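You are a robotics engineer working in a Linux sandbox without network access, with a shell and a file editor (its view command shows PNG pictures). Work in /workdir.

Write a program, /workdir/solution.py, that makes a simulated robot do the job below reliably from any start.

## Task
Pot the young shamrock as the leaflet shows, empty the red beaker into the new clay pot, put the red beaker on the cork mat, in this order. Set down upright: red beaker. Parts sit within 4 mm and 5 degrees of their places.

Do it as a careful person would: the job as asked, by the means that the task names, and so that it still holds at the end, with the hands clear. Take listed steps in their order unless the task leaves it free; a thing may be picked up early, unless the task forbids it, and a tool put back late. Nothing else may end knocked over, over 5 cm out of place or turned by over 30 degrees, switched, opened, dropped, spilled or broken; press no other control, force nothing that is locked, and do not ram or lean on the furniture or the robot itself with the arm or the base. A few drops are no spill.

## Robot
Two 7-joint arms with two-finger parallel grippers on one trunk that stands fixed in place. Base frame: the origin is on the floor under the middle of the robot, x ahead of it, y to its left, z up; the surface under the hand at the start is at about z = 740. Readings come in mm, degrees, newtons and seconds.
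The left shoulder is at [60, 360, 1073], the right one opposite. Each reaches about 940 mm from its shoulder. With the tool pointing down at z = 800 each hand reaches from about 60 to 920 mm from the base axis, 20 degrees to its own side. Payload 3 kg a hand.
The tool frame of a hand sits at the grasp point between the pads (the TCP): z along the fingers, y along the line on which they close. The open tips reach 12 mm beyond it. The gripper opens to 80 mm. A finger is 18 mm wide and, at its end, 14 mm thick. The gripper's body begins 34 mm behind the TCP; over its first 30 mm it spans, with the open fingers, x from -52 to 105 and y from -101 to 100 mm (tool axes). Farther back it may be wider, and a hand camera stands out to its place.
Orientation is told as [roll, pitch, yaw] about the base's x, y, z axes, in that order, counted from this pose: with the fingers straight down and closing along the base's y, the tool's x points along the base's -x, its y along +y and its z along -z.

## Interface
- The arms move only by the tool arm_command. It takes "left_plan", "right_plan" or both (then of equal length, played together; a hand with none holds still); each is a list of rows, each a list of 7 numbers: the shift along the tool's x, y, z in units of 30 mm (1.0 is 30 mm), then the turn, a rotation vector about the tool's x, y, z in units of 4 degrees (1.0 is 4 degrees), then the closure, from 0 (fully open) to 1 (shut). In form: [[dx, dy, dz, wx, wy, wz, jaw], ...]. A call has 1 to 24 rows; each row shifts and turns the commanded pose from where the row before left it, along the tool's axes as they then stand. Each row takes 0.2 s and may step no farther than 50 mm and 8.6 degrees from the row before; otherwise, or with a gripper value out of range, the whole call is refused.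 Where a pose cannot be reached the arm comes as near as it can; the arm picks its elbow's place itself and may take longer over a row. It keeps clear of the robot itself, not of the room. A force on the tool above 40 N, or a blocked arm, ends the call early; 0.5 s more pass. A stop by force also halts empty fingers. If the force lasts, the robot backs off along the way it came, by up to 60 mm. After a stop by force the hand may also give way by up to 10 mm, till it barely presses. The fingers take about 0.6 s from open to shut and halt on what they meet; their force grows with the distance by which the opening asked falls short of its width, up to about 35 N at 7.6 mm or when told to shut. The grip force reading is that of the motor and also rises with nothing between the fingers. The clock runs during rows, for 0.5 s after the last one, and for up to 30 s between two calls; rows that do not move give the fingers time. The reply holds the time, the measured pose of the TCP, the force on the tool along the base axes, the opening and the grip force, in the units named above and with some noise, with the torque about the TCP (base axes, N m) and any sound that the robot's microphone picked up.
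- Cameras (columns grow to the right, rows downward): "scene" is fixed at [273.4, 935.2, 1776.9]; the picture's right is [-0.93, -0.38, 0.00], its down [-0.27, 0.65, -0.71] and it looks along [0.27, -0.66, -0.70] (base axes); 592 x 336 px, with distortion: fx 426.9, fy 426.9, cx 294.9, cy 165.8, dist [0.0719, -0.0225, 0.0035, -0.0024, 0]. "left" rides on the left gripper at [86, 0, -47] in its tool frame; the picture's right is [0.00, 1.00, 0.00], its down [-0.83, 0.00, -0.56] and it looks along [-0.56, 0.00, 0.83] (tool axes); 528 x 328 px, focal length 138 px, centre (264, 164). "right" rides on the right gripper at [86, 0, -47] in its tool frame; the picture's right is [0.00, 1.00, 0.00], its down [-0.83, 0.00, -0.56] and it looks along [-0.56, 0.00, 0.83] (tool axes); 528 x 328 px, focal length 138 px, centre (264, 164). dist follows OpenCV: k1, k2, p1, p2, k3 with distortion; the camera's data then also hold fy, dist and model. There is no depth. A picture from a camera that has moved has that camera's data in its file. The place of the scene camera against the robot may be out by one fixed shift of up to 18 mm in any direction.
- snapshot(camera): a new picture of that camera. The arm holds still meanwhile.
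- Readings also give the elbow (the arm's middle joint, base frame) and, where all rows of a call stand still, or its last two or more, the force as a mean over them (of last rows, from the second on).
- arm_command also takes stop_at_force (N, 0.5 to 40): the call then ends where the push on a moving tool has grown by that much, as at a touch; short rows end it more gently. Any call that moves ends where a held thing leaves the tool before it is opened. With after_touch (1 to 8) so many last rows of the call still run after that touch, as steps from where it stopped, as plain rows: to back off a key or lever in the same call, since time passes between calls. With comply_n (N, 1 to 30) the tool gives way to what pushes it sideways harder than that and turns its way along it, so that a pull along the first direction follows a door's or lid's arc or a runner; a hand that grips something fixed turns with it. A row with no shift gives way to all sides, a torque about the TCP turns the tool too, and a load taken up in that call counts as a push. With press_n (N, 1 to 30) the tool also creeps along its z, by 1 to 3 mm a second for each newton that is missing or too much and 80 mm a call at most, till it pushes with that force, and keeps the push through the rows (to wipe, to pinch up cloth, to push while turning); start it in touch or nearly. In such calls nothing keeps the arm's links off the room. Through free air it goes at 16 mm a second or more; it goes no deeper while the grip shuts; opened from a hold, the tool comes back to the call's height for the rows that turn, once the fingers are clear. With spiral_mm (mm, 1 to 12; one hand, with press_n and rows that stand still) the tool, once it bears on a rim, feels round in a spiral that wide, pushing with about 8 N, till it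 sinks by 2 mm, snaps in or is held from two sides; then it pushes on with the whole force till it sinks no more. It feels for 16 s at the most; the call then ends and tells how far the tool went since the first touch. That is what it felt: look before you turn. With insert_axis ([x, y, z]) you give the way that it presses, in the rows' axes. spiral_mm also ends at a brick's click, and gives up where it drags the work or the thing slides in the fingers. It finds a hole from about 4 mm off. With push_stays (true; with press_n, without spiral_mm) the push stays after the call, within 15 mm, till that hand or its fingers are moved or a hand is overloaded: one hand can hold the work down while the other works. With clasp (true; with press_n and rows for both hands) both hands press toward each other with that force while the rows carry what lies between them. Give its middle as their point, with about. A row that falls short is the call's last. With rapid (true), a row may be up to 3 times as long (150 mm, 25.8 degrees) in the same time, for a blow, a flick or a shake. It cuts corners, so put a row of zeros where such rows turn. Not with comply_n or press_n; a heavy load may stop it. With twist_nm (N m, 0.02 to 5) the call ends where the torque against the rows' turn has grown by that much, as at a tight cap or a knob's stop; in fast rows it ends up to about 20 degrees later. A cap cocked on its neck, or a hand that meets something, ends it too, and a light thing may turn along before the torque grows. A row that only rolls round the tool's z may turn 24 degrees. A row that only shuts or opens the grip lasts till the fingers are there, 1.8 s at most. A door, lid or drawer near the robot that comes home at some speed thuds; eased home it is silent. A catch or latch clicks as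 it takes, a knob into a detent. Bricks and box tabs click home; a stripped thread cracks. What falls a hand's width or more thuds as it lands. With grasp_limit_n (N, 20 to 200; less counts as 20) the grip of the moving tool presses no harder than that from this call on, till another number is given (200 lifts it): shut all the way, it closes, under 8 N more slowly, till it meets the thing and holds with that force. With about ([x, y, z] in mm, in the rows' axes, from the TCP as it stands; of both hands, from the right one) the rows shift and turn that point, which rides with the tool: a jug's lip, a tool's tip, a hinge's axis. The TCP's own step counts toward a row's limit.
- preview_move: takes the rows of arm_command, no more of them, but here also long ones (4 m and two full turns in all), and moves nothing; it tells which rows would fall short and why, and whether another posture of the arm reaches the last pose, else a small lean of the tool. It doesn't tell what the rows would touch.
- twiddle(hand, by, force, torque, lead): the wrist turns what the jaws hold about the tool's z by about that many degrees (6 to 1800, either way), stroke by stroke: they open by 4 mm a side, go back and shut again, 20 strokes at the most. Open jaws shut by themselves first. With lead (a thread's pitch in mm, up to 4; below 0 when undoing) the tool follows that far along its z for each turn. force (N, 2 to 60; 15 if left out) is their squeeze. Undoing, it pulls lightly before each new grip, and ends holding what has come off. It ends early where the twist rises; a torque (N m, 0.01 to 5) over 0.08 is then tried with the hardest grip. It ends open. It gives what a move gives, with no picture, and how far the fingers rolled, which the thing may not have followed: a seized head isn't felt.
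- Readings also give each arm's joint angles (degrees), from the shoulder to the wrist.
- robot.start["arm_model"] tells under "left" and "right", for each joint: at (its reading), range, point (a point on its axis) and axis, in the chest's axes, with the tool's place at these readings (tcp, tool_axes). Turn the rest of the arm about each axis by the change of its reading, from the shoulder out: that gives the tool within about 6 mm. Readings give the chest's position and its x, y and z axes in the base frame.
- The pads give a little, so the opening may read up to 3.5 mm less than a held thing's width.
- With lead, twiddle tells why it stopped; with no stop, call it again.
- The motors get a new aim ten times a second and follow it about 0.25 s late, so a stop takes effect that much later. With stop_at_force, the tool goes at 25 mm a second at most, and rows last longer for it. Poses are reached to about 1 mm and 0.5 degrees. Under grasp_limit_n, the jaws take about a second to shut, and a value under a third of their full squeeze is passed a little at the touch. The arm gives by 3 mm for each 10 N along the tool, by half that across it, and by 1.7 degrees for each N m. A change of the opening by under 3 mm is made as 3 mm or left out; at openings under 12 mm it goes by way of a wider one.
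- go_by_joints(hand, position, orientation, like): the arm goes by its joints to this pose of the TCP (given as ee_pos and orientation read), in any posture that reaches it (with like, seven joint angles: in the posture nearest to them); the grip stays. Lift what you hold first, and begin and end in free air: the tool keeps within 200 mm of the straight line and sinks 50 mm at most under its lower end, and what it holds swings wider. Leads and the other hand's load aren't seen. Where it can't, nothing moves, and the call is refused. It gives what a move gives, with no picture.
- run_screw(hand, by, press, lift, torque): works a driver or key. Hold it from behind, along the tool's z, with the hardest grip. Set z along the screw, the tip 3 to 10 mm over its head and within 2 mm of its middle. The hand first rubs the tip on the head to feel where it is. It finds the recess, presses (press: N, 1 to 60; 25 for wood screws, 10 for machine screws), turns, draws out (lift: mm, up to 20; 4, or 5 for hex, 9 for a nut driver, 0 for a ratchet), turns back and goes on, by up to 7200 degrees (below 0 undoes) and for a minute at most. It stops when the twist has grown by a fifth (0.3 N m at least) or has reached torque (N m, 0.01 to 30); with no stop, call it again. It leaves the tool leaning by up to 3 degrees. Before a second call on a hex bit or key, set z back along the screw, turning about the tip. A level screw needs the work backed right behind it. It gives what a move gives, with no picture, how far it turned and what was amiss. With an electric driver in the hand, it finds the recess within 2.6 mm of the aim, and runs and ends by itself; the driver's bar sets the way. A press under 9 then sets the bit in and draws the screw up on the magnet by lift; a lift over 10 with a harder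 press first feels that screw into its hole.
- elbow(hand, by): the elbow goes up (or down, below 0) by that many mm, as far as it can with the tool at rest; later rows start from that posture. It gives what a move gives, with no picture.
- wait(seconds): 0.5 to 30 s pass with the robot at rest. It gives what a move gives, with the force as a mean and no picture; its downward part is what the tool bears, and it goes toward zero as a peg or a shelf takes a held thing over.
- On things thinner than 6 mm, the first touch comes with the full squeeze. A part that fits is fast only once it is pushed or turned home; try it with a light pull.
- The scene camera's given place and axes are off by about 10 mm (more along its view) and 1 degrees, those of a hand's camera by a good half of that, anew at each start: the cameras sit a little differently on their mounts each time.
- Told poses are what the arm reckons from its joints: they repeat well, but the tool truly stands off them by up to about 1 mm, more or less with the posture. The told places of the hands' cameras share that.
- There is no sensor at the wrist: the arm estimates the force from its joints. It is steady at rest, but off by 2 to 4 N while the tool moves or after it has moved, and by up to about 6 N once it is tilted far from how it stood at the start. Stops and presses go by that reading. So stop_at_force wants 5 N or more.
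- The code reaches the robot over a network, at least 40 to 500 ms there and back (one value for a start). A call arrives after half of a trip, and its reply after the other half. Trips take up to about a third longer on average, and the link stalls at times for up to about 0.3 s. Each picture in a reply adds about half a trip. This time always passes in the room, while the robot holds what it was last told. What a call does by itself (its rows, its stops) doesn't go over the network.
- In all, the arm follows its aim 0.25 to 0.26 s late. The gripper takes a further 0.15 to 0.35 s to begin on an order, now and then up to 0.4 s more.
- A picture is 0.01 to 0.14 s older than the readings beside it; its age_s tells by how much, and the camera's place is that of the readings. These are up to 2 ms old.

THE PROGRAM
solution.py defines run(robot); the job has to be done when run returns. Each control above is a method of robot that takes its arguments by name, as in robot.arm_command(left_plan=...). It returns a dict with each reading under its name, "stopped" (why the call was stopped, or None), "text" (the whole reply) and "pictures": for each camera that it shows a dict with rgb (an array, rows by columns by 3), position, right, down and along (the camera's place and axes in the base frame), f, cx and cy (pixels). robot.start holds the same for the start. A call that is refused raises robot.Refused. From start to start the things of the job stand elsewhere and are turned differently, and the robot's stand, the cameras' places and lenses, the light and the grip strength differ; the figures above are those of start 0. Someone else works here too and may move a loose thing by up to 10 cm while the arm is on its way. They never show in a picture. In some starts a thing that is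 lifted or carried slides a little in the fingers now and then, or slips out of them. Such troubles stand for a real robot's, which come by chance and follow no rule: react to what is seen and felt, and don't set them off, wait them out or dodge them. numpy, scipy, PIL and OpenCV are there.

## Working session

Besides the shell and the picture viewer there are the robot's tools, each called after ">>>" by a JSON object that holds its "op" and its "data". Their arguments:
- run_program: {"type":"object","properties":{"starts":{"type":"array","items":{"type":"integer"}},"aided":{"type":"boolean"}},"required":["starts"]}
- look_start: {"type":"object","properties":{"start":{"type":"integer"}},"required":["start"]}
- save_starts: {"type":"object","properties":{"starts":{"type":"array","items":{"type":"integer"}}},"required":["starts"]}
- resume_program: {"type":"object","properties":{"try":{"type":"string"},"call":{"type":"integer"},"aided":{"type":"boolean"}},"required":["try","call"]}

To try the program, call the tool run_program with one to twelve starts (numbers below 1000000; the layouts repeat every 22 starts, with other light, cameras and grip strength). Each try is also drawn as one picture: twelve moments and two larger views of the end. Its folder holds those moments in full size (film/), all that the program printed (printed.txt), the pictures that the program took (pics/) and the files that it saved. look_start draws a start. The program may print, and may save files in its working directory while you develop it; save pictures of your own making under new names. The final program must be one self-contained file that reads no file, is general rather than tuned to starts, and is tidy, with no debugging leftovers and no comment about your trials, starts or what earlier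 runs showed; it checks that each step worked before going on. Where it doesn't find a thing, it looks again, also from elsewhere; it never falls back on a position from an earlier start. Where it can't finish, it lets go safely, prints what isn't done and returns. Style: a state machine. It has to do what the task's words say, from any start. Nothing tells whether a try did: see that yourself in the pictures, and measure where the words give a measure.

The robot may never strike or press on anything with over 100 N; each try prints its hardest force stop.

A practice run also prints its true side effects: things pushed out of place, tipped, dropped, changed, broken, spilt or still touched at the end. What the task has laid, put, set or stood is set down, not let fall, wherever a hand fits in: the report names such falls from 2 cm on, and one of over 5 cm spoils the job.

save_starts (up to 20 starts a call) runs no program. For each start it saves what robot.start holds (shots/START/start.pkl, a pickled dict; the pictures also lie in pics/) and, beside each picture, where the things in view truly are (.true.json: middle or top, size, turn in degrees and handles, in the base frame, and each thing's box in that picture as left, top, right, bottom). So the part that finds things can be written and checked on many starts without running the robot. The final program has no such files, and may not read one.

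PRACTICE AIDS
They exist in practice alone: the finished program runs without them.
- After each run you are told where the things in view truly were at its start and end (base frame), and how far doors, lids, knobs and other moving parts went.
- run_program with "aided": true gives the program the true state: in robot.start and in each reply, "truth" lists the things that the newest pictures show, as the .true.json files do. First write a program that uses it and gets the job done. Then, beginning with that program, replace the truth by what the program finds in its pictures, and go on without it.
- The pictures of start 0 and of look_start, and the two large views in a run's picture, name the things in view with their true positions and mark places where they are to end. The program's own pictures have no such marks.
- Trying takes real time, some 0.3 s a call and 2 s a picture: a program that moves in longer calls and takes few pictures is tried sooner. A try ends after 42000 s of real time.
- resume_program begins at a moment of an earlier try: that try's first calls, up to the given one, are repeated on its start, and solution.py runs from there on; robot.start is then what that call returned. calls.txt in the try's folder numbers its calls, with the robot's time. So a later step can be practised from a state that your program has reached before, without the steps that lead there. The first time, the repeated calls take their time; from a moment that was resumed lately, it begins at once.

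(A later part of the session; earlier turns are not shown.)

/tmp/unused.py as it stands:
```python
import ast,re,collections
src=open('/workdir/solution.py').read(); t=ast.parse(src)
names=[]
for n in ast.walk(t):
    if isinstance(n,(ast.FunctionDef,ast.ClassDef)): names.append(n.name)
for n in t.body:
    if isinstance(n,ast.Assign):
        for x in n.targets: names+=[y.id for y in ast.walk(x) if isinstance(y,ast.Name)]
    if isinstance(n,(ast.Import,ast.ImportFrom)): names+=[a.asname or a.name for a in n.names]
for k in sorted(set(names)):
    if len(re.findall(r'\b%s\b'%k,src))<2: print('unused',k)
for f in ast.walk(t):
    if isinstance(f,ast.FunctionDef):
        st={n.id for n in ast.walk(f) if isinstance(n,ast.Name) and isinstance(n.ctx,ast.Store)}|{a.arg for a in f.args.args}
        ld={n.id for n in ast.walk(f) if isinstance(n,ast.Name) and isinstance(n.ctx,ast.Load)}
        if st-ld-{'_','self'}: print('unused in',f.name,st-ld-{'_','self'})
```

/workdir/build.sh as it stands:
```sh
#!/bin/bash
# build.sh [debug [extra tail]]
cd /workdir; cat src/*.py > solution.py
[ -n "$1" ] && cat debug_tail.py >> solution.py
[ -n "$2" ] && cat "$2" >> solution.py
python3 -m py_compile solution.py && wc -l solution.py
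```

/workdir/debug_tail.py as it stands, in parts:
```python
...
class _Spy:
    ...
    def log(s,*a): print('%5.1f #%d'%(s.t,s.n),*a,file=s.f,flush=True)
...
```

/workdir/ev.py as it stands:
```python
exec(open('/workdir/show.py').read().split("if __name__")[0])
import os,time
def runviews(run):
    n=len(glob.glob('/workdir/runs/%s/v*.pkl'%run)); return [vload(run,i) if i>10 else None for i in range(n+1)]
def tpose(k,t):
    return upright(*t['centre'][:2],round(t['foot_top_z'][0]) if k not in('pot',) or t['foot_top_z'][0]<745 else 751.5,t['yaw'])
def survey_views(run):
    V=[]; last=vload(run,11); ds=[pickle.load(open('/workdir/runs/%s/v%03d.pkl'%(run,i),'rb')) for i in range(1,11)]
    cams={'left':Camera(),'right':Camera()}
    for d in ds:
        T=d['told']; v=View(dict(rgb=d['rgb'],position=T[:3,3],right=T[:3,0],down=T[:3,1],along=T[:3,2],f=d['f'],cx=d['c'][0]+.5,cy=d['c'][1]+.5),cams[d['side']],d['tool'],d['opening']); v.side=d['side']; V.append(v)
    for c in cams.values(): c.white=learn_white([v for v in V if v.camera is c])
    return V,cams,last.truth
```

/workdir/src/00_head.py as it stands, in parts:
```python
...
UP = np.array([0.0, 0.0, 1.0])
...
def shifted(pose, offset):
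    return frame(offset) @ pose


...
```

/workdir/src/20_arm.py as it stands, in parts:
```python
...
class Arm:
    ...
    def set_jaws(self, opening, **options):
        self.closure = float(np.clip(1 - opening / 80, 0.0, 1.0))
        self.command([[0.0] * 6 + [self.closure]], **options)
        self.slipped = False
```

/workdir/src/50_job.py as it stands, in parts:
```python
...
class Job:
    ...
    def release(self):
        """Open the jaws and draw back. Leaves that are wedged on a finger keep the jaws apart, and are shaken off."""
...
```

```bash
cd /workdir; cat > /tmp/x_s.py <<'EOF'
def HOOK(job,S):
    gr=job.grasp; left=[2]
    def grasp():
        arm=job.arm
        if job.name!='shamrock' or not left[0]: return gr()
        left[0]-=1; fo=arm.follow
        def follow(poses,**k):
            arm.follow=fo; P=arm.pose
            if left[0]==1: return fo(poses,**k)   # first: natural
            arm.set_jaws(arm.opening+12); fo([shifted(P,UP*20)],step=8); arm.set_jaws(0,grasp_limit_n=20); S.log('FORCED SLIDE o%.1f'%arm.opening)
            return fo(poses,**k)
        arm.follow=follow
        r=gr(); S.log('after grasp',getattr(r,'__name__',r),arm.slipped)
        if left[0]==1 and not arm.slipped:
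            # put it back and force the slide
            fo([shifted(arm.pose,UP*-24)],step=8); job.release(); job.doubted.add('shamrock'); return job.locate
        return r
    grasp.__name__='grasp'; job.grasp=grasp
    ch=job.choose
    def choose():
        if job.todo[0]=='label': job.todo=[]; return None
        return ch()
    choose.__name__='choose'; job.choose=choose
AFTER=False
EOF
R=183_start2028; L=$(grep -n -m1 "== shamrock" runs/$R/log.txt); n=${L%%:*}; V=$(head -$n runs/$R/log.txt | grep -o " v[0-9]* " | tail -1 | tr -dc 0-9); echo "$L $V"
(python3 mkresume.py $R $V shamrock; cat /tmp/x_s.py) > /tmp/tail.py; ./build.sh debug /tmp/tail.py
```

```text
99:346.2 #178 choose == shamrock: shamrock right grip0 cost3  (0s cpu) 55
2122 solution.py
```

>>> {"op": "resume_program", "data": {"try": "183_start2028", "call": 178, "aided": true}}

```text
start 2028: the program ran to its end; ended at 548 s after 113 calls; force stops 0; side effects: none; picture: runs/184_start2028/film.png
truly, at the start (base frame, mm): wooden pot stand middle [677.0, 42.0, 750.0], turned -63.0 degrees; yellow name label middle [623.0, -138.0, 769.0], turned -99.0 degrees; glazed saucer middle [651.0, 270.0, 753.0], turned -168.0 degrees; new clay pot middle [854.0, 396.0, 783.0], turned 87.0 degrees; drainage disc middle [583.0, 439.0, 746.0], turned -116.0 degrees; coir disc middle [717.0, 411.0, 747.0], turned 50.0 degrees; young shamrock middle [745.0, -314.0, 763.0], turned 125.0 degrees; red beaker middle [787.0, -162.0, 810.0], turned 85.0 degrees; cork mat top [589.0, -290.0, 745.0], turned -87.0 degrees; first young leaf tuft middle [722.0, -296.0, 830.0], turned to 0.0 degrees (shut -45.0, open 60.0); second young leaf tuft middle [723.0, -330.0, 834.0], turned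 to 0.0 degrees (shut -45.0, open 60.0); fifth young leaf tuft middle [754.0, -288.0, 834.0], turned to 0.0 degrees (shut -45.0, open 60.0); third young leaf tuft middle [754.0, -338.0, 838.0], turned to 0.0 degrees (shut -45.0, open 60.0); fourth young leaf tuft middle [772.0, -314.0, 836.0], turned to 0.0 degrees (shut -45.0, open 60.0); cork mat middle [589.0, -290.0, 743.0], turned -87.0 degrees; little label block middle [623.0, -138.0, 750.0], turned -99.0 degrees
truly, at the end (base frame, mm): wooden pot stand middle [677.0, 42.0, 750.0], turned -63.0 degrees; yellow name label middle [623.0, -137.0, 769.0], turned -100.0 degrees; glazed saucer middle [691.0, 50.0, 760.0], turned 159.0 degrees; new clay pot middle [691.0, 50.0, 795.0], turned 50.0 degrees; drainage disc middle [689.0, 51.0, 765.0], turned -137.0 degrees; coir disc middle [690.0, 50.0, 777.0], turned -1.0 degrees; young shamrock middle [691.0, 50.0, 807.0], turned 159.0 degrees; red beaker middle [787.0, -162.0, 810.0], turned 85.0 degrees; cork mat top [589.0, -290.0, 745.0], turned -87.0 degrees
truly, parts that move: first young leaf tuft turns from -45 (shut) to 60 (open) degrees: 0 at the start, -4.2 to 0.7 on the way, -0.7 at the end; second young leaf tuft turns from -45 (shut) to 60 (open) degrees: 0 at the start, -18 to 2 on the way, -0.6 at the end; fifth young leaf tuft turns from -45 (shut) to 60 (open) degrees: 0 at the start, -32.3 to 0 on the way, -0.5 at the end; third young leaf tuft turns from -45 (shut) to 60 (open) degrees: 0 at the start, -0.1 to 0.4 on the way, 0.2 at the end; fourth young leaf tuft turns from -45 (shut) to 60 (open) degrees: 0 at the start, -0.1 to 2 on the way, 0.3 at the end
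```

```bash
cd /workdir; cut -c1-200 runs/184_start2028/log.txt | grep -v confirm
```

```text
346.5 #0 survey sauce(-0.1,1.2,-0.9) pote(-0.5,1.3,-0.8) beake(-0.4,0.7,-0.1) stane(-0.3,1.1,0.1 y0) mate(0.8,0.4,-0.5 y-0) shame(-0.4,-0.4,0.0 y-0) bloce(-0.3,0.2,0.5) labee(-0.3,0.2,-0.3 y1) coire(1
346.5 #0 choose == shamrock: shamrock right grip0 cost3  (0s cpu)
370.1 #14    STOP arm_command stopped in row 5 (right hand): the held thing left the tool; the commanded pose is now the
370.1 #14 grasp open 23.0 -> recover intool [ 8.9 -5.  22.3] 
370.1 #14 after grasp recover True
371.7 #15    MOVED shamrock [742.0, -316.0, 764.0] [ 8.  5. -1.] yaw 7.0 tilt 0 arm_command tcp [ -6.  12. 105.] -> [ -6.  12. 105.]
380.3 #21 find v6 shamrock True 0.50 s0.80/56 e(0.1,0.4,0.0 y-140) 
390.2 #26 watch v7 doubted {'shamrock'} 
390.2 #26 examine v7 shamrock True 0.96 e(-0.5,-0.2,0.0 y-1) 
390.2 #26 seek v7 shamrock True e(-0.5,-0.2,0.0 y-1) 
390.2 #26 choose == shamrock: shamrock right grip0 cost4  (0s cpu)
420.2 #42 FORCED SLIDE o0.0
421.6 #44 weigh_up v12 False o0.0 priore(-35.2,-5.2,23.8 y-34) s0.10/62 e(-35.7,-6.0,0.1 y-34) 
421.6 #44 grasp open 0.0 -> recover intool [-14.6  24.2  33.8] 
421.6 #44 after grasp recover False
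432.6 #51 find v14 shamrock True 0.55 s0.77/56 e(-0.1,0.7,0.0 y-173) 
442.8 #56 watch v15 doubted {'shamrock'} 
442.8 #56 examine v15 shamrock True 0.95 e(-0.3,-1.2,0.0 y0) 
442.8 #56 seek v15 shamrock True e(-0.3,-1.2,0.0 y0) 
442.8 #56 choose == shamrock: shamrock right grip0 cost6  (0s cpu)
467.6 #70    STOP arm_command stopped in row 5 (right hand): the held thing left the tool; the commanded pose is now the
467.6 #70 grasp open 30.2 -> recover intool [20.7 -0.6 17.5] 
469.0 #71    MOVED shamrock [773.0, -305.0, 764.0] [ 5.  8. -1.] yaw -2.0 tilt 0 arm_command tcp [ -0.  -0. 105.] -> [ -0.   0. 105.]
476.8 #77 find v21 shamrock True 0.52 s0.70/54 e(-1.3,-0.1,0.0 y-174) 
487.1 #82 watch v22 doubted {'shamrock'} 
487.1 #82 examine v22 shamrock True 0.97 e(-0.4,-0.7,0.0 y0) 
487.1 #82 seek v22 shamrock True e(-0.4,-0.7,0.0 y0) 
487.1 #82 choose == shamrock: shamrock right grip0 cost7  (0s cpu)
511.6 #97 weigh_up v27 True o35.3 priore(0.4,-1.6,0.1 y3 t0/1) s0.94/71 e(0.3,0.5,0.2 y3 t1/1) 
511.6 #97 grasp open 35.3 -> carry intool [ 0.   0.3 -0.1] 
517.5 #99 weigh_up v28 True o34.9 priore(-1.9,0.1,-0.2 y3 t0/1) s0.89/72 e(-1.0,0.4,0.3 y3 t0/1) 
519.9 #101 weigh_up v29 True o34.9 priore(-0.3,1.0,0.5 y4 t0/1) s0.83/71 e(0.0,0.9,0.8 y4 t0/1) 
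531.2 #106 REL sham g0 o34.9 t1 0.6 0.1 0.0 > 0.6 0.1 0.0
531.2 #106 set_down -> check goal z784 TRUEMISS (-0.8,0.1) z784 tilt0 
542.9 #111 examine v30 shamrock True 0.95 e(-0.6,-0.9,0.0 y0) 
542.9 #111 SEEN shamrock 1.4 seen (0.1,-1.2) TRUEMISS (-0.8,0.1) z784 tilt0 yaw -63
548.0 #113 END todo [] [] sauc (-0.8,0.1) z746 tilt0 pot (-0.8,0.1) z752 tilt0 drai (-2.6,-1.2) z759 tilt0 coir (-1.2,-0.8) z771 tilt0 sham (-0.8,0.1) z784 tilt0 labe (135.0,-41.9) z747 tilt0 beak (-1
```

```bash
cd /workdir; ./build.sh; python3 /tmp/unused.py; awk 'length>120' solution.py; mkdir -p tmp/bak185; cp src/*.py tmp/bak185/; cp solution.py tmp/clean_185.py; cat /tmp/ev.py | head -40
```

```text
1962 solution.py
unused in search {'score'}
import sys,numpy as np
# per line: start sx sy yaw | label x y yaw | saucer | pot | plant | beaker | mat [| disc]
for l in sys.stdin:
    v=[float(x) for x in l.replace('|',' ').split()]
    if not v: continue
    s=np.array(v[1:3]); a=np.radians(v[3]); y=np.array([-np.sin(a),np.cos(a)]); seat=s+16*y; P=np.reshape(v[7:],(-1,2))
    d=lambda p,q:'%.1f'%np.linalg.norm(np.subtract(p,q))
    print(int(v[0]),'label',d(v[4:6],s-87.5*y),'%+d'%(v[6]-v[3]),'saucer',d(P[0],seat),'pot',d(P[1],seat),'plant',d(P[2],seat),'(to pot',d(P[2],P[1])+')','beaker',d(P[3],P[4]),*['disc '+d(p,seat) for p in P[5:]])
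```

>>> {"op": "run_program", "data": {"starts": [1070,1071,1072,1073,1074,1075]}}

```text
start 1070: the program ran to its end; ended at 776 s after 444 calls; force stops 0; side effects: none; picture: runs/185_start1070/film.png
truly, at the start (base frame, mm): wooden pot stand middle [766.0, -48.0, 750.0], turned -84.0 degrees; yellow name label middle [688.0, -228.0, 769.0], turned -119.0 degrees; glazed saucer middle [612.0, 168.0, 753.0], turned -167.0 degrees; new clay pot middle [809.0, 149.0, 783.0], turned -88.0 degrees; drainage disc middle [611.0, 332.0, 746.0], turned 127.0 degrees; coir disc middle [835.0, 313.0, 747.0], turned 22.0 degrees; young shamrock middle [822.0, -199.0, 763.0], turned 78.0 degrees; red beaker middle [800.0, -322.0, 810.0], turned 32.0 degrees; cork mat top [642.0, -393.0, 745.0], turned -178.0 degrees; cork mat middle [642.0, -393.0, 743.0], turned -178.0 degrees; third young leaf tuft middle [810.0, -222.0, 838.0], turned to 0.0 degrees (shut -45.0, open 60.0); second young leaf tuft middle [795.0, -194.0, 834.0], turned to 0.0 degrees (shut -45.0, open 60.0); little label block middle [688.0, -228.0, 750.0], turned -119.0 degrees; fourth young leaf tuft middle [839.0, -219.0, 836.0], turned to 0.0 degrees (shut -45.0, open 60.0); first young leaf tuft middle [820.0, -170.0, 830.0], turned to 0.0 degrees (shut -45.0, open 60.0); fifth young leaf tuft middle [847.0, -189.0, 834.0], turned to 0.0 degrees (shut -45.0, open 60.0)
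truly, at the end (base frame, mm): wooden pot stand middle [766.0, -48.0, 750.0], turned -84.0 degrees; yellow name label middle [679.0, -58.0, 769.0], turned -84.0 degrees; glazed saucer middle [781.0, -47.0, 759.0], turned -176.0 degrees; new clay pot middle [781.0, -48.0, 795.0], turned -97.0 degrees; young shamrock middle [782.0, -46.0, 807.0], turned 93.0 degrees; red beaker middle [640.0, -394.0, 816.0], turned 8.0 degrees; cork mat top [642.0, -393.0, 745.0], turned -178.0 degrees; cork mat middle [642.0, -393.0, 743.0], turned -178.0 degrees
truly, parts that move: third young leaf tuft turns from -45 (shut) to 60 (open) degrees: 0 at the start, 0 to 0.2 on the way, 0.1 at the end; second young leaf tuft turns from -45 (shut) to 60 (open) degrees: 0 at the start, -21.4 to 0 on the way, -0.6 at the end; fourth young leaf tuft turns from -45 (shut) to 60 (open) degrees: 0 at the start, -11.5 to 0 on the way, -0.3 at the end; first young leaf tuft turns from -45 (shut) to 60 (open) degrees: 0 at the start, -0.7 to 0 on the way, -0.6 at the end; fifth young leaf tuft turns from -45 (shut) to 60 (open) degrees: 0 at the start, -30.6 to 0 on the way, -0.5 at the end

start 1071: the program ran to its end; ended at 1382 s after 620 calls; force stops 0; side effects: none; picture: runs/185_start1071/film.png
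truly, at the start (base frame, mm): wooden pot stand middle [812.0, -82.0, 750.0], turned -110.0 degrees; yellow name label middle [609.0, -144.0, 769.0], turned -70.0 degrees; glazed saucer middle [604.0, 166.0, 753.0], turned 111.0 degrees; new clay pot middle [829.0, 148.0, 783.0], turned -73.0 degrees; drainage disc middle [755.0, 321.0, 746.0], turned 152.0 degrees; coir disc middle [630.0, 384.0, 747.0], turned 109.0 degrees; young shamrock middle [803.0, -316.0, 763.0], turned 89.0 degrees; red beaker middle [762.0, -401.0, 810.0], turned 75.0 degrees; cork mat top [651.0, -374.0, 745.0], turned -86.0 degrees
truly, at the end (base frame, mm): wooden pot stand middle [786.0, -98.0, 750.0], turned -110.0 degrees; yellow name label middle [703.0, -69.0, 769.0], turned -110.0 degrees; glazed saucer middle [801.0, -104.0, 759.0], turned 95.0 degrees; new clay pot middle [800.0, -105.0, 795.0], turned -90.0 degrees; young shamrock middle [802.0, -103.0, 807.0], turned 145.0 degrees; red beaker middle [651.0, -375.0, 816.0], turned 85.0 degrees; cork mat top [651.0, -374.0, 745.0], turned -86.0 degrees; cork mat middle [651.0, -374.0, 743.0], turned -86.0 degrees
truly, parts that move: first young leaf tuft turns from -45 (shut) to 60 (open) degrees: 0 at the start, -3.3 to 0.2 on the way, -0.6 at the end; second young leaf tuft turns from -45 (shut) to 60 (open) degrees: 0 at the start, -18 to 0 on the way, -0.6 at the end; fifth young leaf tuft turns from -45 (shut) to 60 (open) degrees: 0 at the start, -33.9 to 0 on the way, -0.5 at the end; third young leaf tuft turns from -45 (shut) to 60 (open) degrees: 0 at the start, 0 to 0 on the way, -0 at the end; fourth young leaf tuft turns from -45 (shut) to 60 (open) degrees: 0 at the start, 0 to 0 on the way, 0 at the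 end

start 1072: the program ran to its end; ended at 895 s after 398 calls; force stops 0; side effects: none; picture: runs/185_start1072/film.png
truly, at the start (base frame, mm): wooden pot stand middle [788.0, -122.0, 750.0], turned -96.0 degrees; yellow name label middle [641.0, -301.0, 769.0], turned -118.0 degrees; glazed saucer middle [627.0, 153.0, 753.0], turned 59.0 degrees; new clay pot middle [835.0, 89.0, 783.0], turned -17.0 degrees; drainage disc middle [599.0, 313.0, 746.0], turned -96.0 degrees; coir disc middle [852.0, 261.0, 747.0], turned -57.0 degrees; young shamrock middle [611.0, -178.0, 763.0], turned -173.0 degrees; red beaker middle [862.0, -295.0, 810.0], turned -178.0 degrees; cork mat top [736.0, -460.0, 745.0], turned -151.0 degrees; second young leaf tuft middle [615.0, -205.0, 834.0], turned to 0.0 degrees (shut -45.0, open 60.0); first young leaf tuft middle [584.0, -189.0, 830.0], turned to 0.0 degrees (shut -45.0, open 60.0); third young leaf tuft middle [637.0, -182.0, 838.0], turned to 0.0 degrees (shut -45.0, open 60.0); fifth young leaf tuft middle [593.0, -157.0, 834.0], turned to 0.0 degrees (shut -45.0, open 60.0); fourth young leaf tuft middle [625.0, -155.0, 836.0], turned to 0.0 degrees (shut -45.0, open 60.0); little label block middle [641.0, -301.0, 750.0], turned -118.0 degrees; cork mat middle [736.0, -460.0, 743.0], turned -151.0 degrees
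truly, at the end (base frame, mm): wooden pot stand middle [788.0, -122.0, 750.0], turned -96.0 degrees; yellow name label middle [701.0, -111.0, 769.0], turned -96.0 degrees; glazed saucer middle [803.0, -124.0, 759.0], turned 36.0 degrees; new clay pot middle [804.0, -124.0, 795.0], turned -25.0 degrees; young shamrock middle [806.0, -123.0, 807.0], turned 139.0 degrees; red beaker middle [737.0, -463.0, 816.0], turned 91.0 degrees; cork mat top [736.0, -461.0, 745.0], turned -151.0 degrees
truly, parts that move: second young leaf tuft turns from -45 (shut) to 60 (open) degrees: 0 at the start, -16.6 to 0 on the way, -0.6 at the end; first young leaf tuft turns from -45 (shut) to 60 (open) degrees: 0 at the start, -1 to 0 on the way, -0.6 at the end; third young leaf tuft turns from -45 (shut) to 60 (open) degrees: 0 at the start, 0 to 0 on the way, 0 at the end; fifth young leaf tuft turns from -45 (shut) to 60 (open) degrees: 0 at the start, -31.8 to 0 on the way, -0.5 at the end; fourth young leaf tuft turns from -45 (shut) to 60 (open) degrees: 0 at the start, 0 to 0 on the way, 0 at the end

start 1073: the program ran to its end; ended at 1329 s after 769 calls; force stops 0; side effects: none; picture: runs/185_start1073/film.png
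truly, at the start (base frame, mm): wooden pot stand middle [769.0, -23.0, 750.0], turned -91.0 degrees; yellow name label middle [627.0, -185.0, 769.0], turned -111.0 degrees; glazed saucer middle [648.0, 228.0, 753.0], turned -1.0 degrees; new clay pot middle [867.0, 312.0, 783.0], turned 82.0 degrees; drainage disc middle [642.0, 467.0, 746.0], turned -122.0 degrees; coir disc middle [774.0, 154.0, 747.0], turned -65.0 degrees; young shamrock middle [823.0, -156.0, 763.0], turned -2.0 degrees; red beaker middle [572.0, -20.0, 810.0], turned -14.0 degrees; cork mat top [729.0, -318.0, 745.0], turned 124.0 degrees; third young leaf tuft middle [799.0, -148.0, 838.0], turned to 0.0 degrees (shut -45.0, open 60.0); fourth young leaf tuft middle [807.0, -177.0, 836.0], turned to 0.0 degrees (shut -45.0, open 60.0); little label block middle [627.0, -185.0, 750.0], turned -111.0 degrees
truly, at the end (base frame, mm): wooden pot stand middle [769.0, -23.0, 750.0], turned -91.0 degrees; yellow name label middle [681.0, -21.0, 769.0], turned -91.0 degrees; glazed saucer middle [785.0, -21.0, 759.0], turned -35.0 degrees; new clay pot middle [784.0, -22.0, 795.0], turned 85.0 degrees; young shamrock middle [785.0, -25.0, 807.0], turned 156.0 degrees; red beaker middle [717.0, -317.0, 816.0], turned -81.0 degrees; cork mat top [727.0, -323.0, 745.0], turned 130.0 degrees
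truly, parts that move: third young leaf tuft turns from -45 (shut) to 60 (open) degrees: 0 at the start, -32.8 to 1.6 on the way, 0.1 at the end; fourth young leaf tuft turns from -45 (shut) to 60 (open) degrees: 0 at the start, -22.9 to 3.2 on the way, 0.1 at the end; second young leaf tuft turns from -45 (shut) to 60 (open) degrees: 0 at the start, -22 to 4.4 on the way, -0.6 at the end; first young leaf tuft turns from -45 (shut) to 60 (open) degrees: 0 at the start, -16.8 to 1.6 on the way, -0.5 at the end; fifth young leaf tuft turns from -45 (shut) to 60 (open) degrees: 0 at the start, -41.8 to 1.7 on the way, -0.6 at the end
Stopped: cannot find the mat
beaker: not done

start 1074: the program ran to its end; ended at 668 s after 349 calls; force stops 0; side effects: none; picture: runs/185_start1074/film.png
truly, at the start (base frame, mm): wooden pot stand middle [814.0, -247.0, 750.0], turned -133.0 degrees; yellow name label middle [640.0, -245.0, 769.0], turned -90.0 degrees; glazed saucer middle [633.0, 99.0, 753.0], turned -139.0 degrees; new clay pot middle [841.0, 67.0, 783.0], turned 111.0 degrees; drainage disc middle [771.0, 415.0, 746.0], turned -7.0 degrees; coir disc middle [633.0, 260.0, 747.0], turned 78.0 degrees; young shamrock middle [563.0, -259.0, 763.0], turned -8.0 degrees; red beaker middle [588.0, -88.0, 810.0], turned -42.0 degrees; cork mat top [605.0, -371.0, 745.0], turned -87.0 degrees; fourth young leaf tuft middle [545.0, -278.0, 836.0], turned to 0.0 degrees (shut -45.0, open 60.0); third young leaf tuft middle [540.0, -249.0, 838.0], turned to 0.0 degrees (shut -45.0, open 60.0); fifth young leaf tuft middle [576.0, -284.0, 834.0], turned to 0.0 degrees (shut -45.0, open 60.0); second young leaf tuft middle [566.0, -232.0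, 834.0], turned to 0.0 degrees (shut -45.0, open 60.0); first young leaf tuft middle [592.0, -255.0, 830.0], turned to 0.0 degrees (shut -45.0, open 60.0); cork mat middle [605.0, -371.0, 743.0], turned -87.0 degrees; little label block middle [640.0, -245.0, 750.0], turned -90.0 degrees
truly, at the end (base frame, mm): wooden pot stand middle [814.0, -247.0, 750.0], turned -133.0 degrees; yellow name label middle [750.0, -187.0, 769.0], turned -133.0 degrees; glazed saucer middle [825.0, -258.0, 759.0], turned -150.0 degrees; new clay pot middle [825.0, -257.0, 795.0], turned 97.0 degrees; drainage disc middle [826.0, -258.0, 765.0], turned -84.0 degrees; young shamrock middle [826.0, -257.0, 807.0], turned -111.0 degrees; red beaker middle [607.0, -371.0, 816.0], turned -54.0 degrees; cork mat top [605.0, -371.0, 745.0], turned -87.0 degrees; cork mat middle [605.0, -371.0, 743.0], turned -87.0 degrees
truly, parts that move: fourth young leaf tuft turns from -45 (shut) to 60 (open) degrees: 0 at the start, 0 to 0 on the way, -0 at the end; third young leaf tuft turns from -45 (shut) to 60 (open) degrees: 0 at the start, 0 to 0 on the way, -0 at the end; fifth young leaf tuft turns from -45 (shut) to 60 (open) degrees: 0 at the start, -28.2 to 0 on the way, -0.5 at the end; second young leaf tuft turns from -45 (shut) to 60 (open) degrees: 0 at the start, -17.7 to 0 on the way, -0.6 at the end; first young leaf tuft turns from -45 (shut) to 60 (open) degrees: 0 at the start, -0.7 to 0 on the way, -0.5 at the end

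start 1075: the program ran to its end; ended at 1221 s after 764 calls; force stops 0; side effects: none; picture: runs/185_start1075/film.png
truly, at the start (base frame, mm): wooden pot stand middle [766.0, 30.0, 750.0], turned -2.0 degrees; yellow name label middle [616.0, -68.0, 769.0], turned -73.0 degrees; glazed saucer middle [581.0, 285.0, 753.0], turned -114.0 degrees; new clay pot middle [802.0, 271.0, 783.0], turned -66.0 degrees; drainage disc middle [566.0, 469.0, 746.0], turned 144.0 degrees; coir disc middle [919.0, 421.0, 747.0], turned 4.0 degrees; young shamrock middle [877.0, -241.0, 763.0], turned 70.0 degrees; red beaker middle [754.0, -204.0, 810.0], turned -40.0 degrees; cork mat top [777.0, -384.0, 745.0], turned -10.0 degrees; second young leaf tuft middle [851.0, -232.0, 834.0], turned to 0.0 degrees (shut -45.0, open 60.0); third young leaf tuft middle [861.0, -262.0, 838.0], turned to 0.0 degrees (shut -45.0, open 60.0); first young leaf tuft middle [879.0, -212.0, 830.0], turned to 0.0 degrees (shut -45.0, open 60.0); fourth young leaf tuft middle [891.0, -263.0, 836.0], turned to 0.0 degrees (shut -45.0, open 60.0); fifth young leaf tuft middle [903.0, -234.0, 834.0], turned to 0.0 degrees (shut -45.0, open 60.0)
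truly, at the end (base frame, mm): wooden pot stand middle [766.0, 30.0, 750.0], turned -2.0 degrees; yellow name label middle [615.0, -67.0, 769.0], turned -73.0 degrees; glazed saucer middle [767.0, 46.0, 760.0], turned -147.0 degrees; new clay pot middle [768.0, 45.0, 795.0], turned -78.0 degrees; young shamrock middle [769.0, 46.0, 807.0], turned 106.0 degrees; red beaker middle [720.0, -200.0, 810.0], turned -41.0 degrees; cork mat top [777.0, -384.0, 745.0], turned -10.0 degrees
truly, parts that move: second young leaf tuft turns from -45 (shut) to 60 (open) degrees: 0 at the start, -21.5 to 0 on the way, -0.6 at the end; third young leaf tuft turns from -45 (shut) to 60 (open) degrees: 0 at the start, 0 to 1.4 on the way, 0.3 at the end; first young leaf tuft turns from -45 (shut) to 60 (open) degrees: 0 at the start, -0.7 to 0 on the way, -0.3 at the end; fourth young leaf tuft turns from -45 (shut) to 60 (open) degrees: 0 at the start, -12.2 to 0.4 on the way, 0.4 at the end; fifth young leaf tuft turns from -45 (shut) to 60 (open) degrees: 0 at the start, -30.7 to 0 on the way, -0.5 at the end
Stopped: too many tries at the label
label: not done
soil: not done
beaker: not done
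```

```bash
cd /workdir; ls runs/185_start1075 | head; wc -l runs/185_start1075/calls.txt; sed -n 1,5p runs/185_start1075/calls.txt | cut -c1-200; cat /tmp/sheet.py; ls runs/185_start1075/pics | grep png | tail -150 | tr '\n' ' '
```

```text
calls.txt
film
film.png
pics
printed.txt
solution.py
764 runs/185_start1075/calls.txt
1 1.0 s arm_command
2 3.8 s go_by_joints
3 5.3 s arm_command
4 5.5 s snapshot
5 8.7 s arm_command
import sys,glob
from PIL import Image, ImageDraw
import numpy as np
cols=4; sc=.75; ims=[]
for a in sys.argv[1:]:
    if a.startswith('cols='): cols=int(a[5:])
    elif a.startswith('s='): sc=float(a[2:])
    elif '_start' in a: run=a
    else:
        F=sorted(glob.glob('/workdir/runs/%s/pics/*.png'%run))
        f=F[int(a)] if a[0]=='-' else [f for f in F if f.split('/')[-1].startswith('%03d'%int(a))][0]
        im=Image.open(f).convert('RGB').rotate(180); im=Image.fromarray((255*(np.array(im)/255)**.7).astype(np.uint8)).resize((int(528*sc),int(328*sc)),Image.LANCZOS)
        ImageDraw.Draw(im).text((3,3),run[-4:]+' '+f.split('/')[-1][:5],fill=(0,0,255)); ims.append(im)
w,h=ims[0].size; W=Image.new('RGB',(cols*w,h*((len(ims)+cols-1)//cols)))
for k,im in enumerate(ims): W.paste(im,(k%cols*w,k//cols*h))
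W.save('/workdir/tmp/a.png')
282_right.png 284_right.png 286_right.png 288_right.png 290_right.png 294_right.png 296_right.png 310_right.png 316_right.png 318_right.png 320_right.png 324_right.png 326_right.png 328_right.png 336_right.png 343_left.png 345_left.png 347_left.png 349_left.png 354_left.png 356_left.png 366_left.png 370_right.png 373_right.png 375_right.png 377_right.png 379_right.png 381_right.png 383_right.png 385_right.png 389_right.png 391_right.png 405_right.png 410_right.png 412_right.png 414_right.png 416_right.png 418_right.png 420_right.png 422_right.png 424_right.png 429_right.png 431_right.png 444_right.png 449_right.png 452_right.png 454_right.png 456_right.png 458_right.png 460_right.png 462_right.png 464_right.png 468_right.png 470_right.png 484_right.png 489_right.png 491_right.png 493_right.png 495_right.png 497_right.png 499_right.png 501_right.png 503_right.png 507_right.png 509_right.png 523_right.png 528_right.png 530_right.png 532_right.png 534_right.png 536_right.png 538_right.png 540_right.png 542_right.png 547_right.png 549_right.png 562_right.png 567_right.png 569_right.png 571_right.png 573_right.png 575_right.png 578_right.png 580_right.png 582_right.png 586_right.png 588_right.png 601_right.png 606_right.png 608_right.png 610_right.png 613_right.png 615_right.png 617_right.png 619_right.png 621_right.png 625_right.png 627_right.png 640_right.png 645_right.png 647_right.png 650_right.png 652_right.png 654_right.png 656_right.png 658_right.png 660_right.png 664_right.png 666_right.png 679_right.png 684_right.png 686_right.png 689_right.png 691_right.png 693_right.png 695_right.png 697_right.png 699_right.png 703_right.png 705_right.png 718_right.png 723_right.png 725_right.png 727_right.png 730_right.png 732_right.png 734_right.png 736_right.png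 738_right.png 742_right.png 744_right.png 757_right.png 762_right.png 764_right.png 766_right.png 768_right.png 770_right.png 772_right.png 775_right.png 777_right.png 781_right.png 783_right.png 796_right.png 798_right.png 800_right.png 802_right.png 806_right.png 808_right.png 810_right.png 819_right.png 
```

View /workdir/runs/185_start1075/film.png

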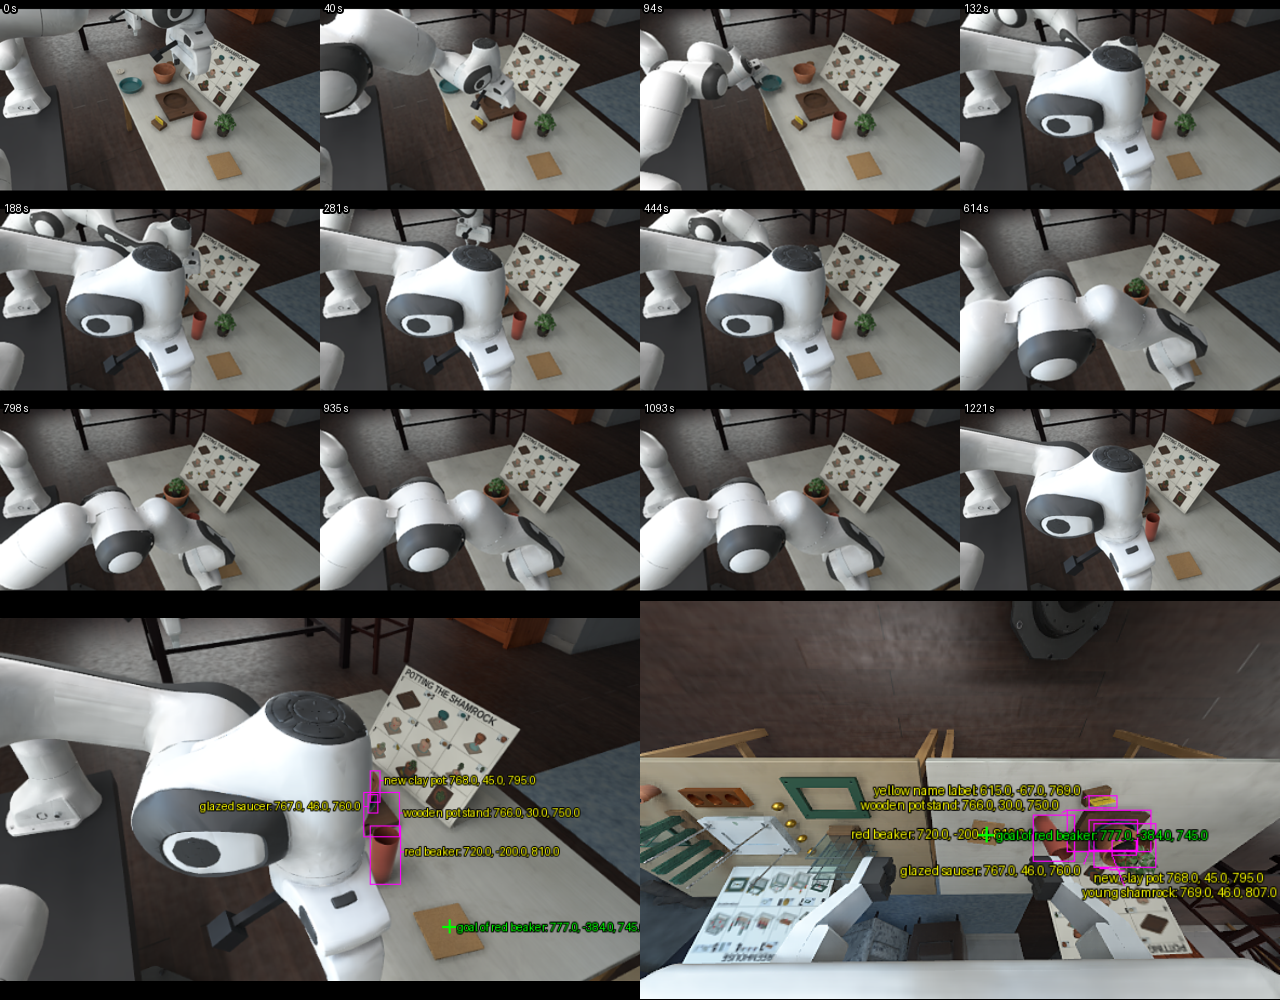

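```bash
cd /workdir; for d in runs/1[0-8]*_start*; do n=${d##*start}; if [ $((n%22)) = 19 ] && [ -f $d/log.txt ]; then echo $d $(ls $d/v*.pkl 2>/dev/null | wc -l); fi; done; cat lib0.py | head -30; ls runs/185_start1073/pics | grep png | tail -60 | tr '\n' ' '; tail -130 runs/185_start1073/calls.txt | awk '{printf "%s:%s:%s ", $1,$2,substr($4,1,4)}'
```

```text
runs/113_start327 242
runs/119_start327 148
runs/125_start349 133
runs/133_start327 173
runs/134_start327 126
runs/134_start371 116
import numpy as np, pickle
from scipy.spatial.transform import Rotation as Rot
R0=np.diag([-1.,1,-1])
def ori(r=0,p=0,y=0): return Rot.from_euler('xyz',[r,p,y],degrees=True).as_matrix()@R0
class A:
    def __init__(s,robot):
        s.r=robot; s.last=robot.start; s.jaw={'left':0.,'right':0.}
        for h in s.jaw:
            o=s.last[h+'_opening']; s.jaw[h]=0. if o>79 else 1.
        s.verbose=False
    def pose(s,h): return np.array(s.last[h+'_ee_pos'],float), ori(*s.last[h+'_orientation'])
    def rows(s,h,p1,R1,step=35,turn=7,n=None):
        p0,Ra=s.pose(h); p1=np.array(p1,float)
        w=Rot.from_matrix(Ra.T@R1).as_rotvec()
        n=n or int(max(1,np.ceil(np.linalg.norm(p1-p0)/step),np.ceil(np.degrees(np.linalg.norm(w))/turn)))
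        out=[]; R=Ra
        for i in range(n):
            out.append(list(R.T@(p1-p0)/n/30)+list(np.degrees(w)/n/4)+[s.jaw[h]])
            R=R@Rot.from_rotvec(w/n).as_matrix()
        return [[float(x) for x in r] for r in out]
    def call(s,h,rows,**k):
        s.last=s.r.arm_command(**{h+'_plan':rows},**k); return s.last
    def move(s,h,p1,R1,step=35,turn=7,**k):
        rows=s.rows(h,p1,R1,step,turn)
        for i in range(0,len(rows),24):
            r=s.call(h,rows[i:i+24],**k)
            if r['stopped']: break
        p,R=s.pose(h)
        print(h[0],np.round(p1),'err',np.round(p-p1,1),round(np.degrees(Rot.from_matrix(R.T@R1).magnitude()),1),(r['stopped'] or '')[:18],'F',r[h+'_contact_force'],'open',r[h+'_opening']) if (r['stopped'] or np.abs(p-p1).max()>3 or s.verbose) else 0
        return r
650_left.png 654_left.png 657_left.png 660_left.png 662_left.png 664_left.png 666_left.png 668_left.png 670_left.png 672_left.png 674_left.png 676_left.png 678_left.png 680_left.png 682_left.png 684_left.png 686_left.png 688_left.png 690_left.png 693_left.png 695_left.png 700_left.png 702_left.png 715_left.png 723_right.png 725_right.png 727_right.png 729_right.png 731_right.png 733_right.png 735_right.png 737_right.png 741_right.png 744_right.png 757_right.png 759_right.png 761_right.png 763_right.png 765_right.png 767_right.png 769_right.png 772_right.png 774_right.png 776_right.png 778_right.png 782_right.png 784_right.png 797_right.png 799_right.png 801_right.png 805_left.png 807_left.png 809_left.png 811_left.png 813_left.png 817_right.png 819_right.png 822_right.png 824_right.png 826_right.png 640:1131.7:wait 641:1136.3:arm_ 642:1140.9:arm_ 643:1145.5:arm_ 644:1145.6:snap 645:1150.2:arm_ 646:1150.3:snap 647:1151.5:arm_ 648:1156.1:arm_ 649:1157.3:arm_ 650:1158.3:arm_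 651:1159.5:arm_ 652:1160.7:arm_ 653:1161.7:arm_ 654:1163.7:arm_ 655:1166.5:arm_ 656:1169.2:go_b 657:1170.2:arm_ 658:1172.0:arm_ 659:1172.0:snap 660:1173.6:arm_ 661:1176.3:go_b 662:1177.4:arm_ 663:1181.5:go_b 664:1182.9:arm_ 665:1187.4:arm_ 666:1187.5:snap 667:1189.4:arm_ 668:1189.5:snap 669:1191.4:arm_ 670:1191.5:snap 671:1193.4:arm_ 672:1193.5:snap 673:1195.4:arm_ 674:1195.5:snap 675:1197.4:arm_ 676:1197.5:snap 677:1199.2:arm_ 678:1199.2:snap 679:1201.0:arm_ 680:1201.1:snap 681:1202.2:arm_ 682:1203.9:arm_ 683:1205.5:arm_ 684:1205.6:snap 685:1209.4:arm_ 686:1213.0:arm_ 687:1213.1:snap 688:1214.3:arm_ 689:1216.6:arm_ 690:1217.8:arm_ 691:1219.0:arm_ 692:1220.4:arm_ 693:1221.6:arm_ 694:1222.8:arm_ 695:1224.8:arm_ 696:1227.7:arm_ 697:1230.8:go_b 698:1231.8:arm_ 699:1233.4:arm_ 700:1233.5:snap 701:1236.6:arm_ 702:1236.7:snap 703:1238.6:arm_ 704:1238.7:snap 705:1243.3:arm_ 706:1243.3:snap 707:1245.2:arm_ 708:1245.3:snap 709:1247.3:arm_ 710:1247.4:snap 711:1249.4:arm_ 712:1249.5:snap 713:1251.4:arm_ 714:1251.5:snap 715:1253.4:arm_ 716:1253.5:snap 717:1255.2:arm_ 718:1255.3:snap 719:1257.0:arm_ 720:1257.1:snap 721:1258.2:arm_ 722:1260.1:arm_ 723:1261.8:arm_ 724:1261.9:snap 725:1263.2:arm_ 726:1263.2:snap 727:1264.3:arm_ 728:1266.8:arm_ 729:1268.0:arm_ 730:1269.2:arm_ 731:1270.2:arm_ 732:1271.4:arm_ 733:1272.6:arm_ 734:1274.6:arm_ 735:1277.4:arm_ 736:1279.7:go_b 737:1280.7:arm_ 738:1282.4:arm_ 739:1282.5:snap 740:1284.3:arm_ 741:1284.4:snap 742:1286.6:arm_ 743:1286.7:snap 744:1287.9:arm_ 745:1290.2:go_b 746:1292.5:arm_ 747:1292.5:snap 748:1295.6:arm_ 749:1295.8:snap 750:1298.6:arm_ 751:1298.7:snap 752:1301.9:arm_ 753:1302.0:snap 754:1305.8:arm_ 755:1305.9:snap 756:1307.2:arm_ 757:1309.2:go_b 758:1311.5:arm_ 759:1311.6:snap 760:1314.8:arm_ 761:1314.9:snap 762:1317.6:arm_ 763:1317.7:snap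 764:1320.9:arm_ 765:1321.0:snap 766:1324.7:arm_ 767:1324.8:snap 768:1326.6:arm_ 769:1328.7:go_b 
```

View /workdir/runs/185_start1073/film.png

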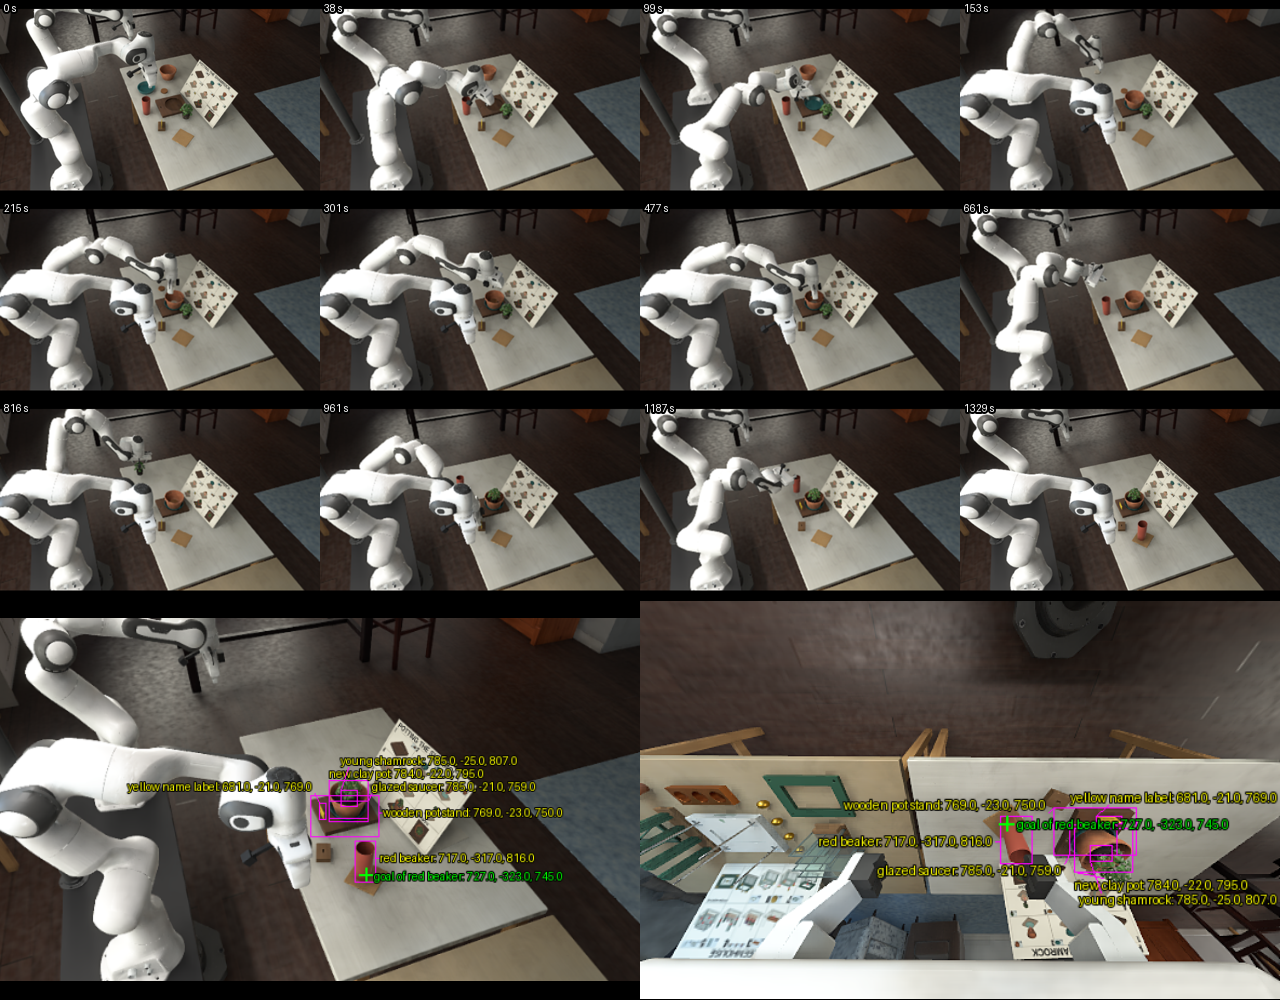

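```bash
cd /workdir; python3 /tmp/sheet.py 185_start1073 cols=3 s=0.9 741 744 757 759 761 782 784 797 799 801 817 819
```

```text
(no output)
```

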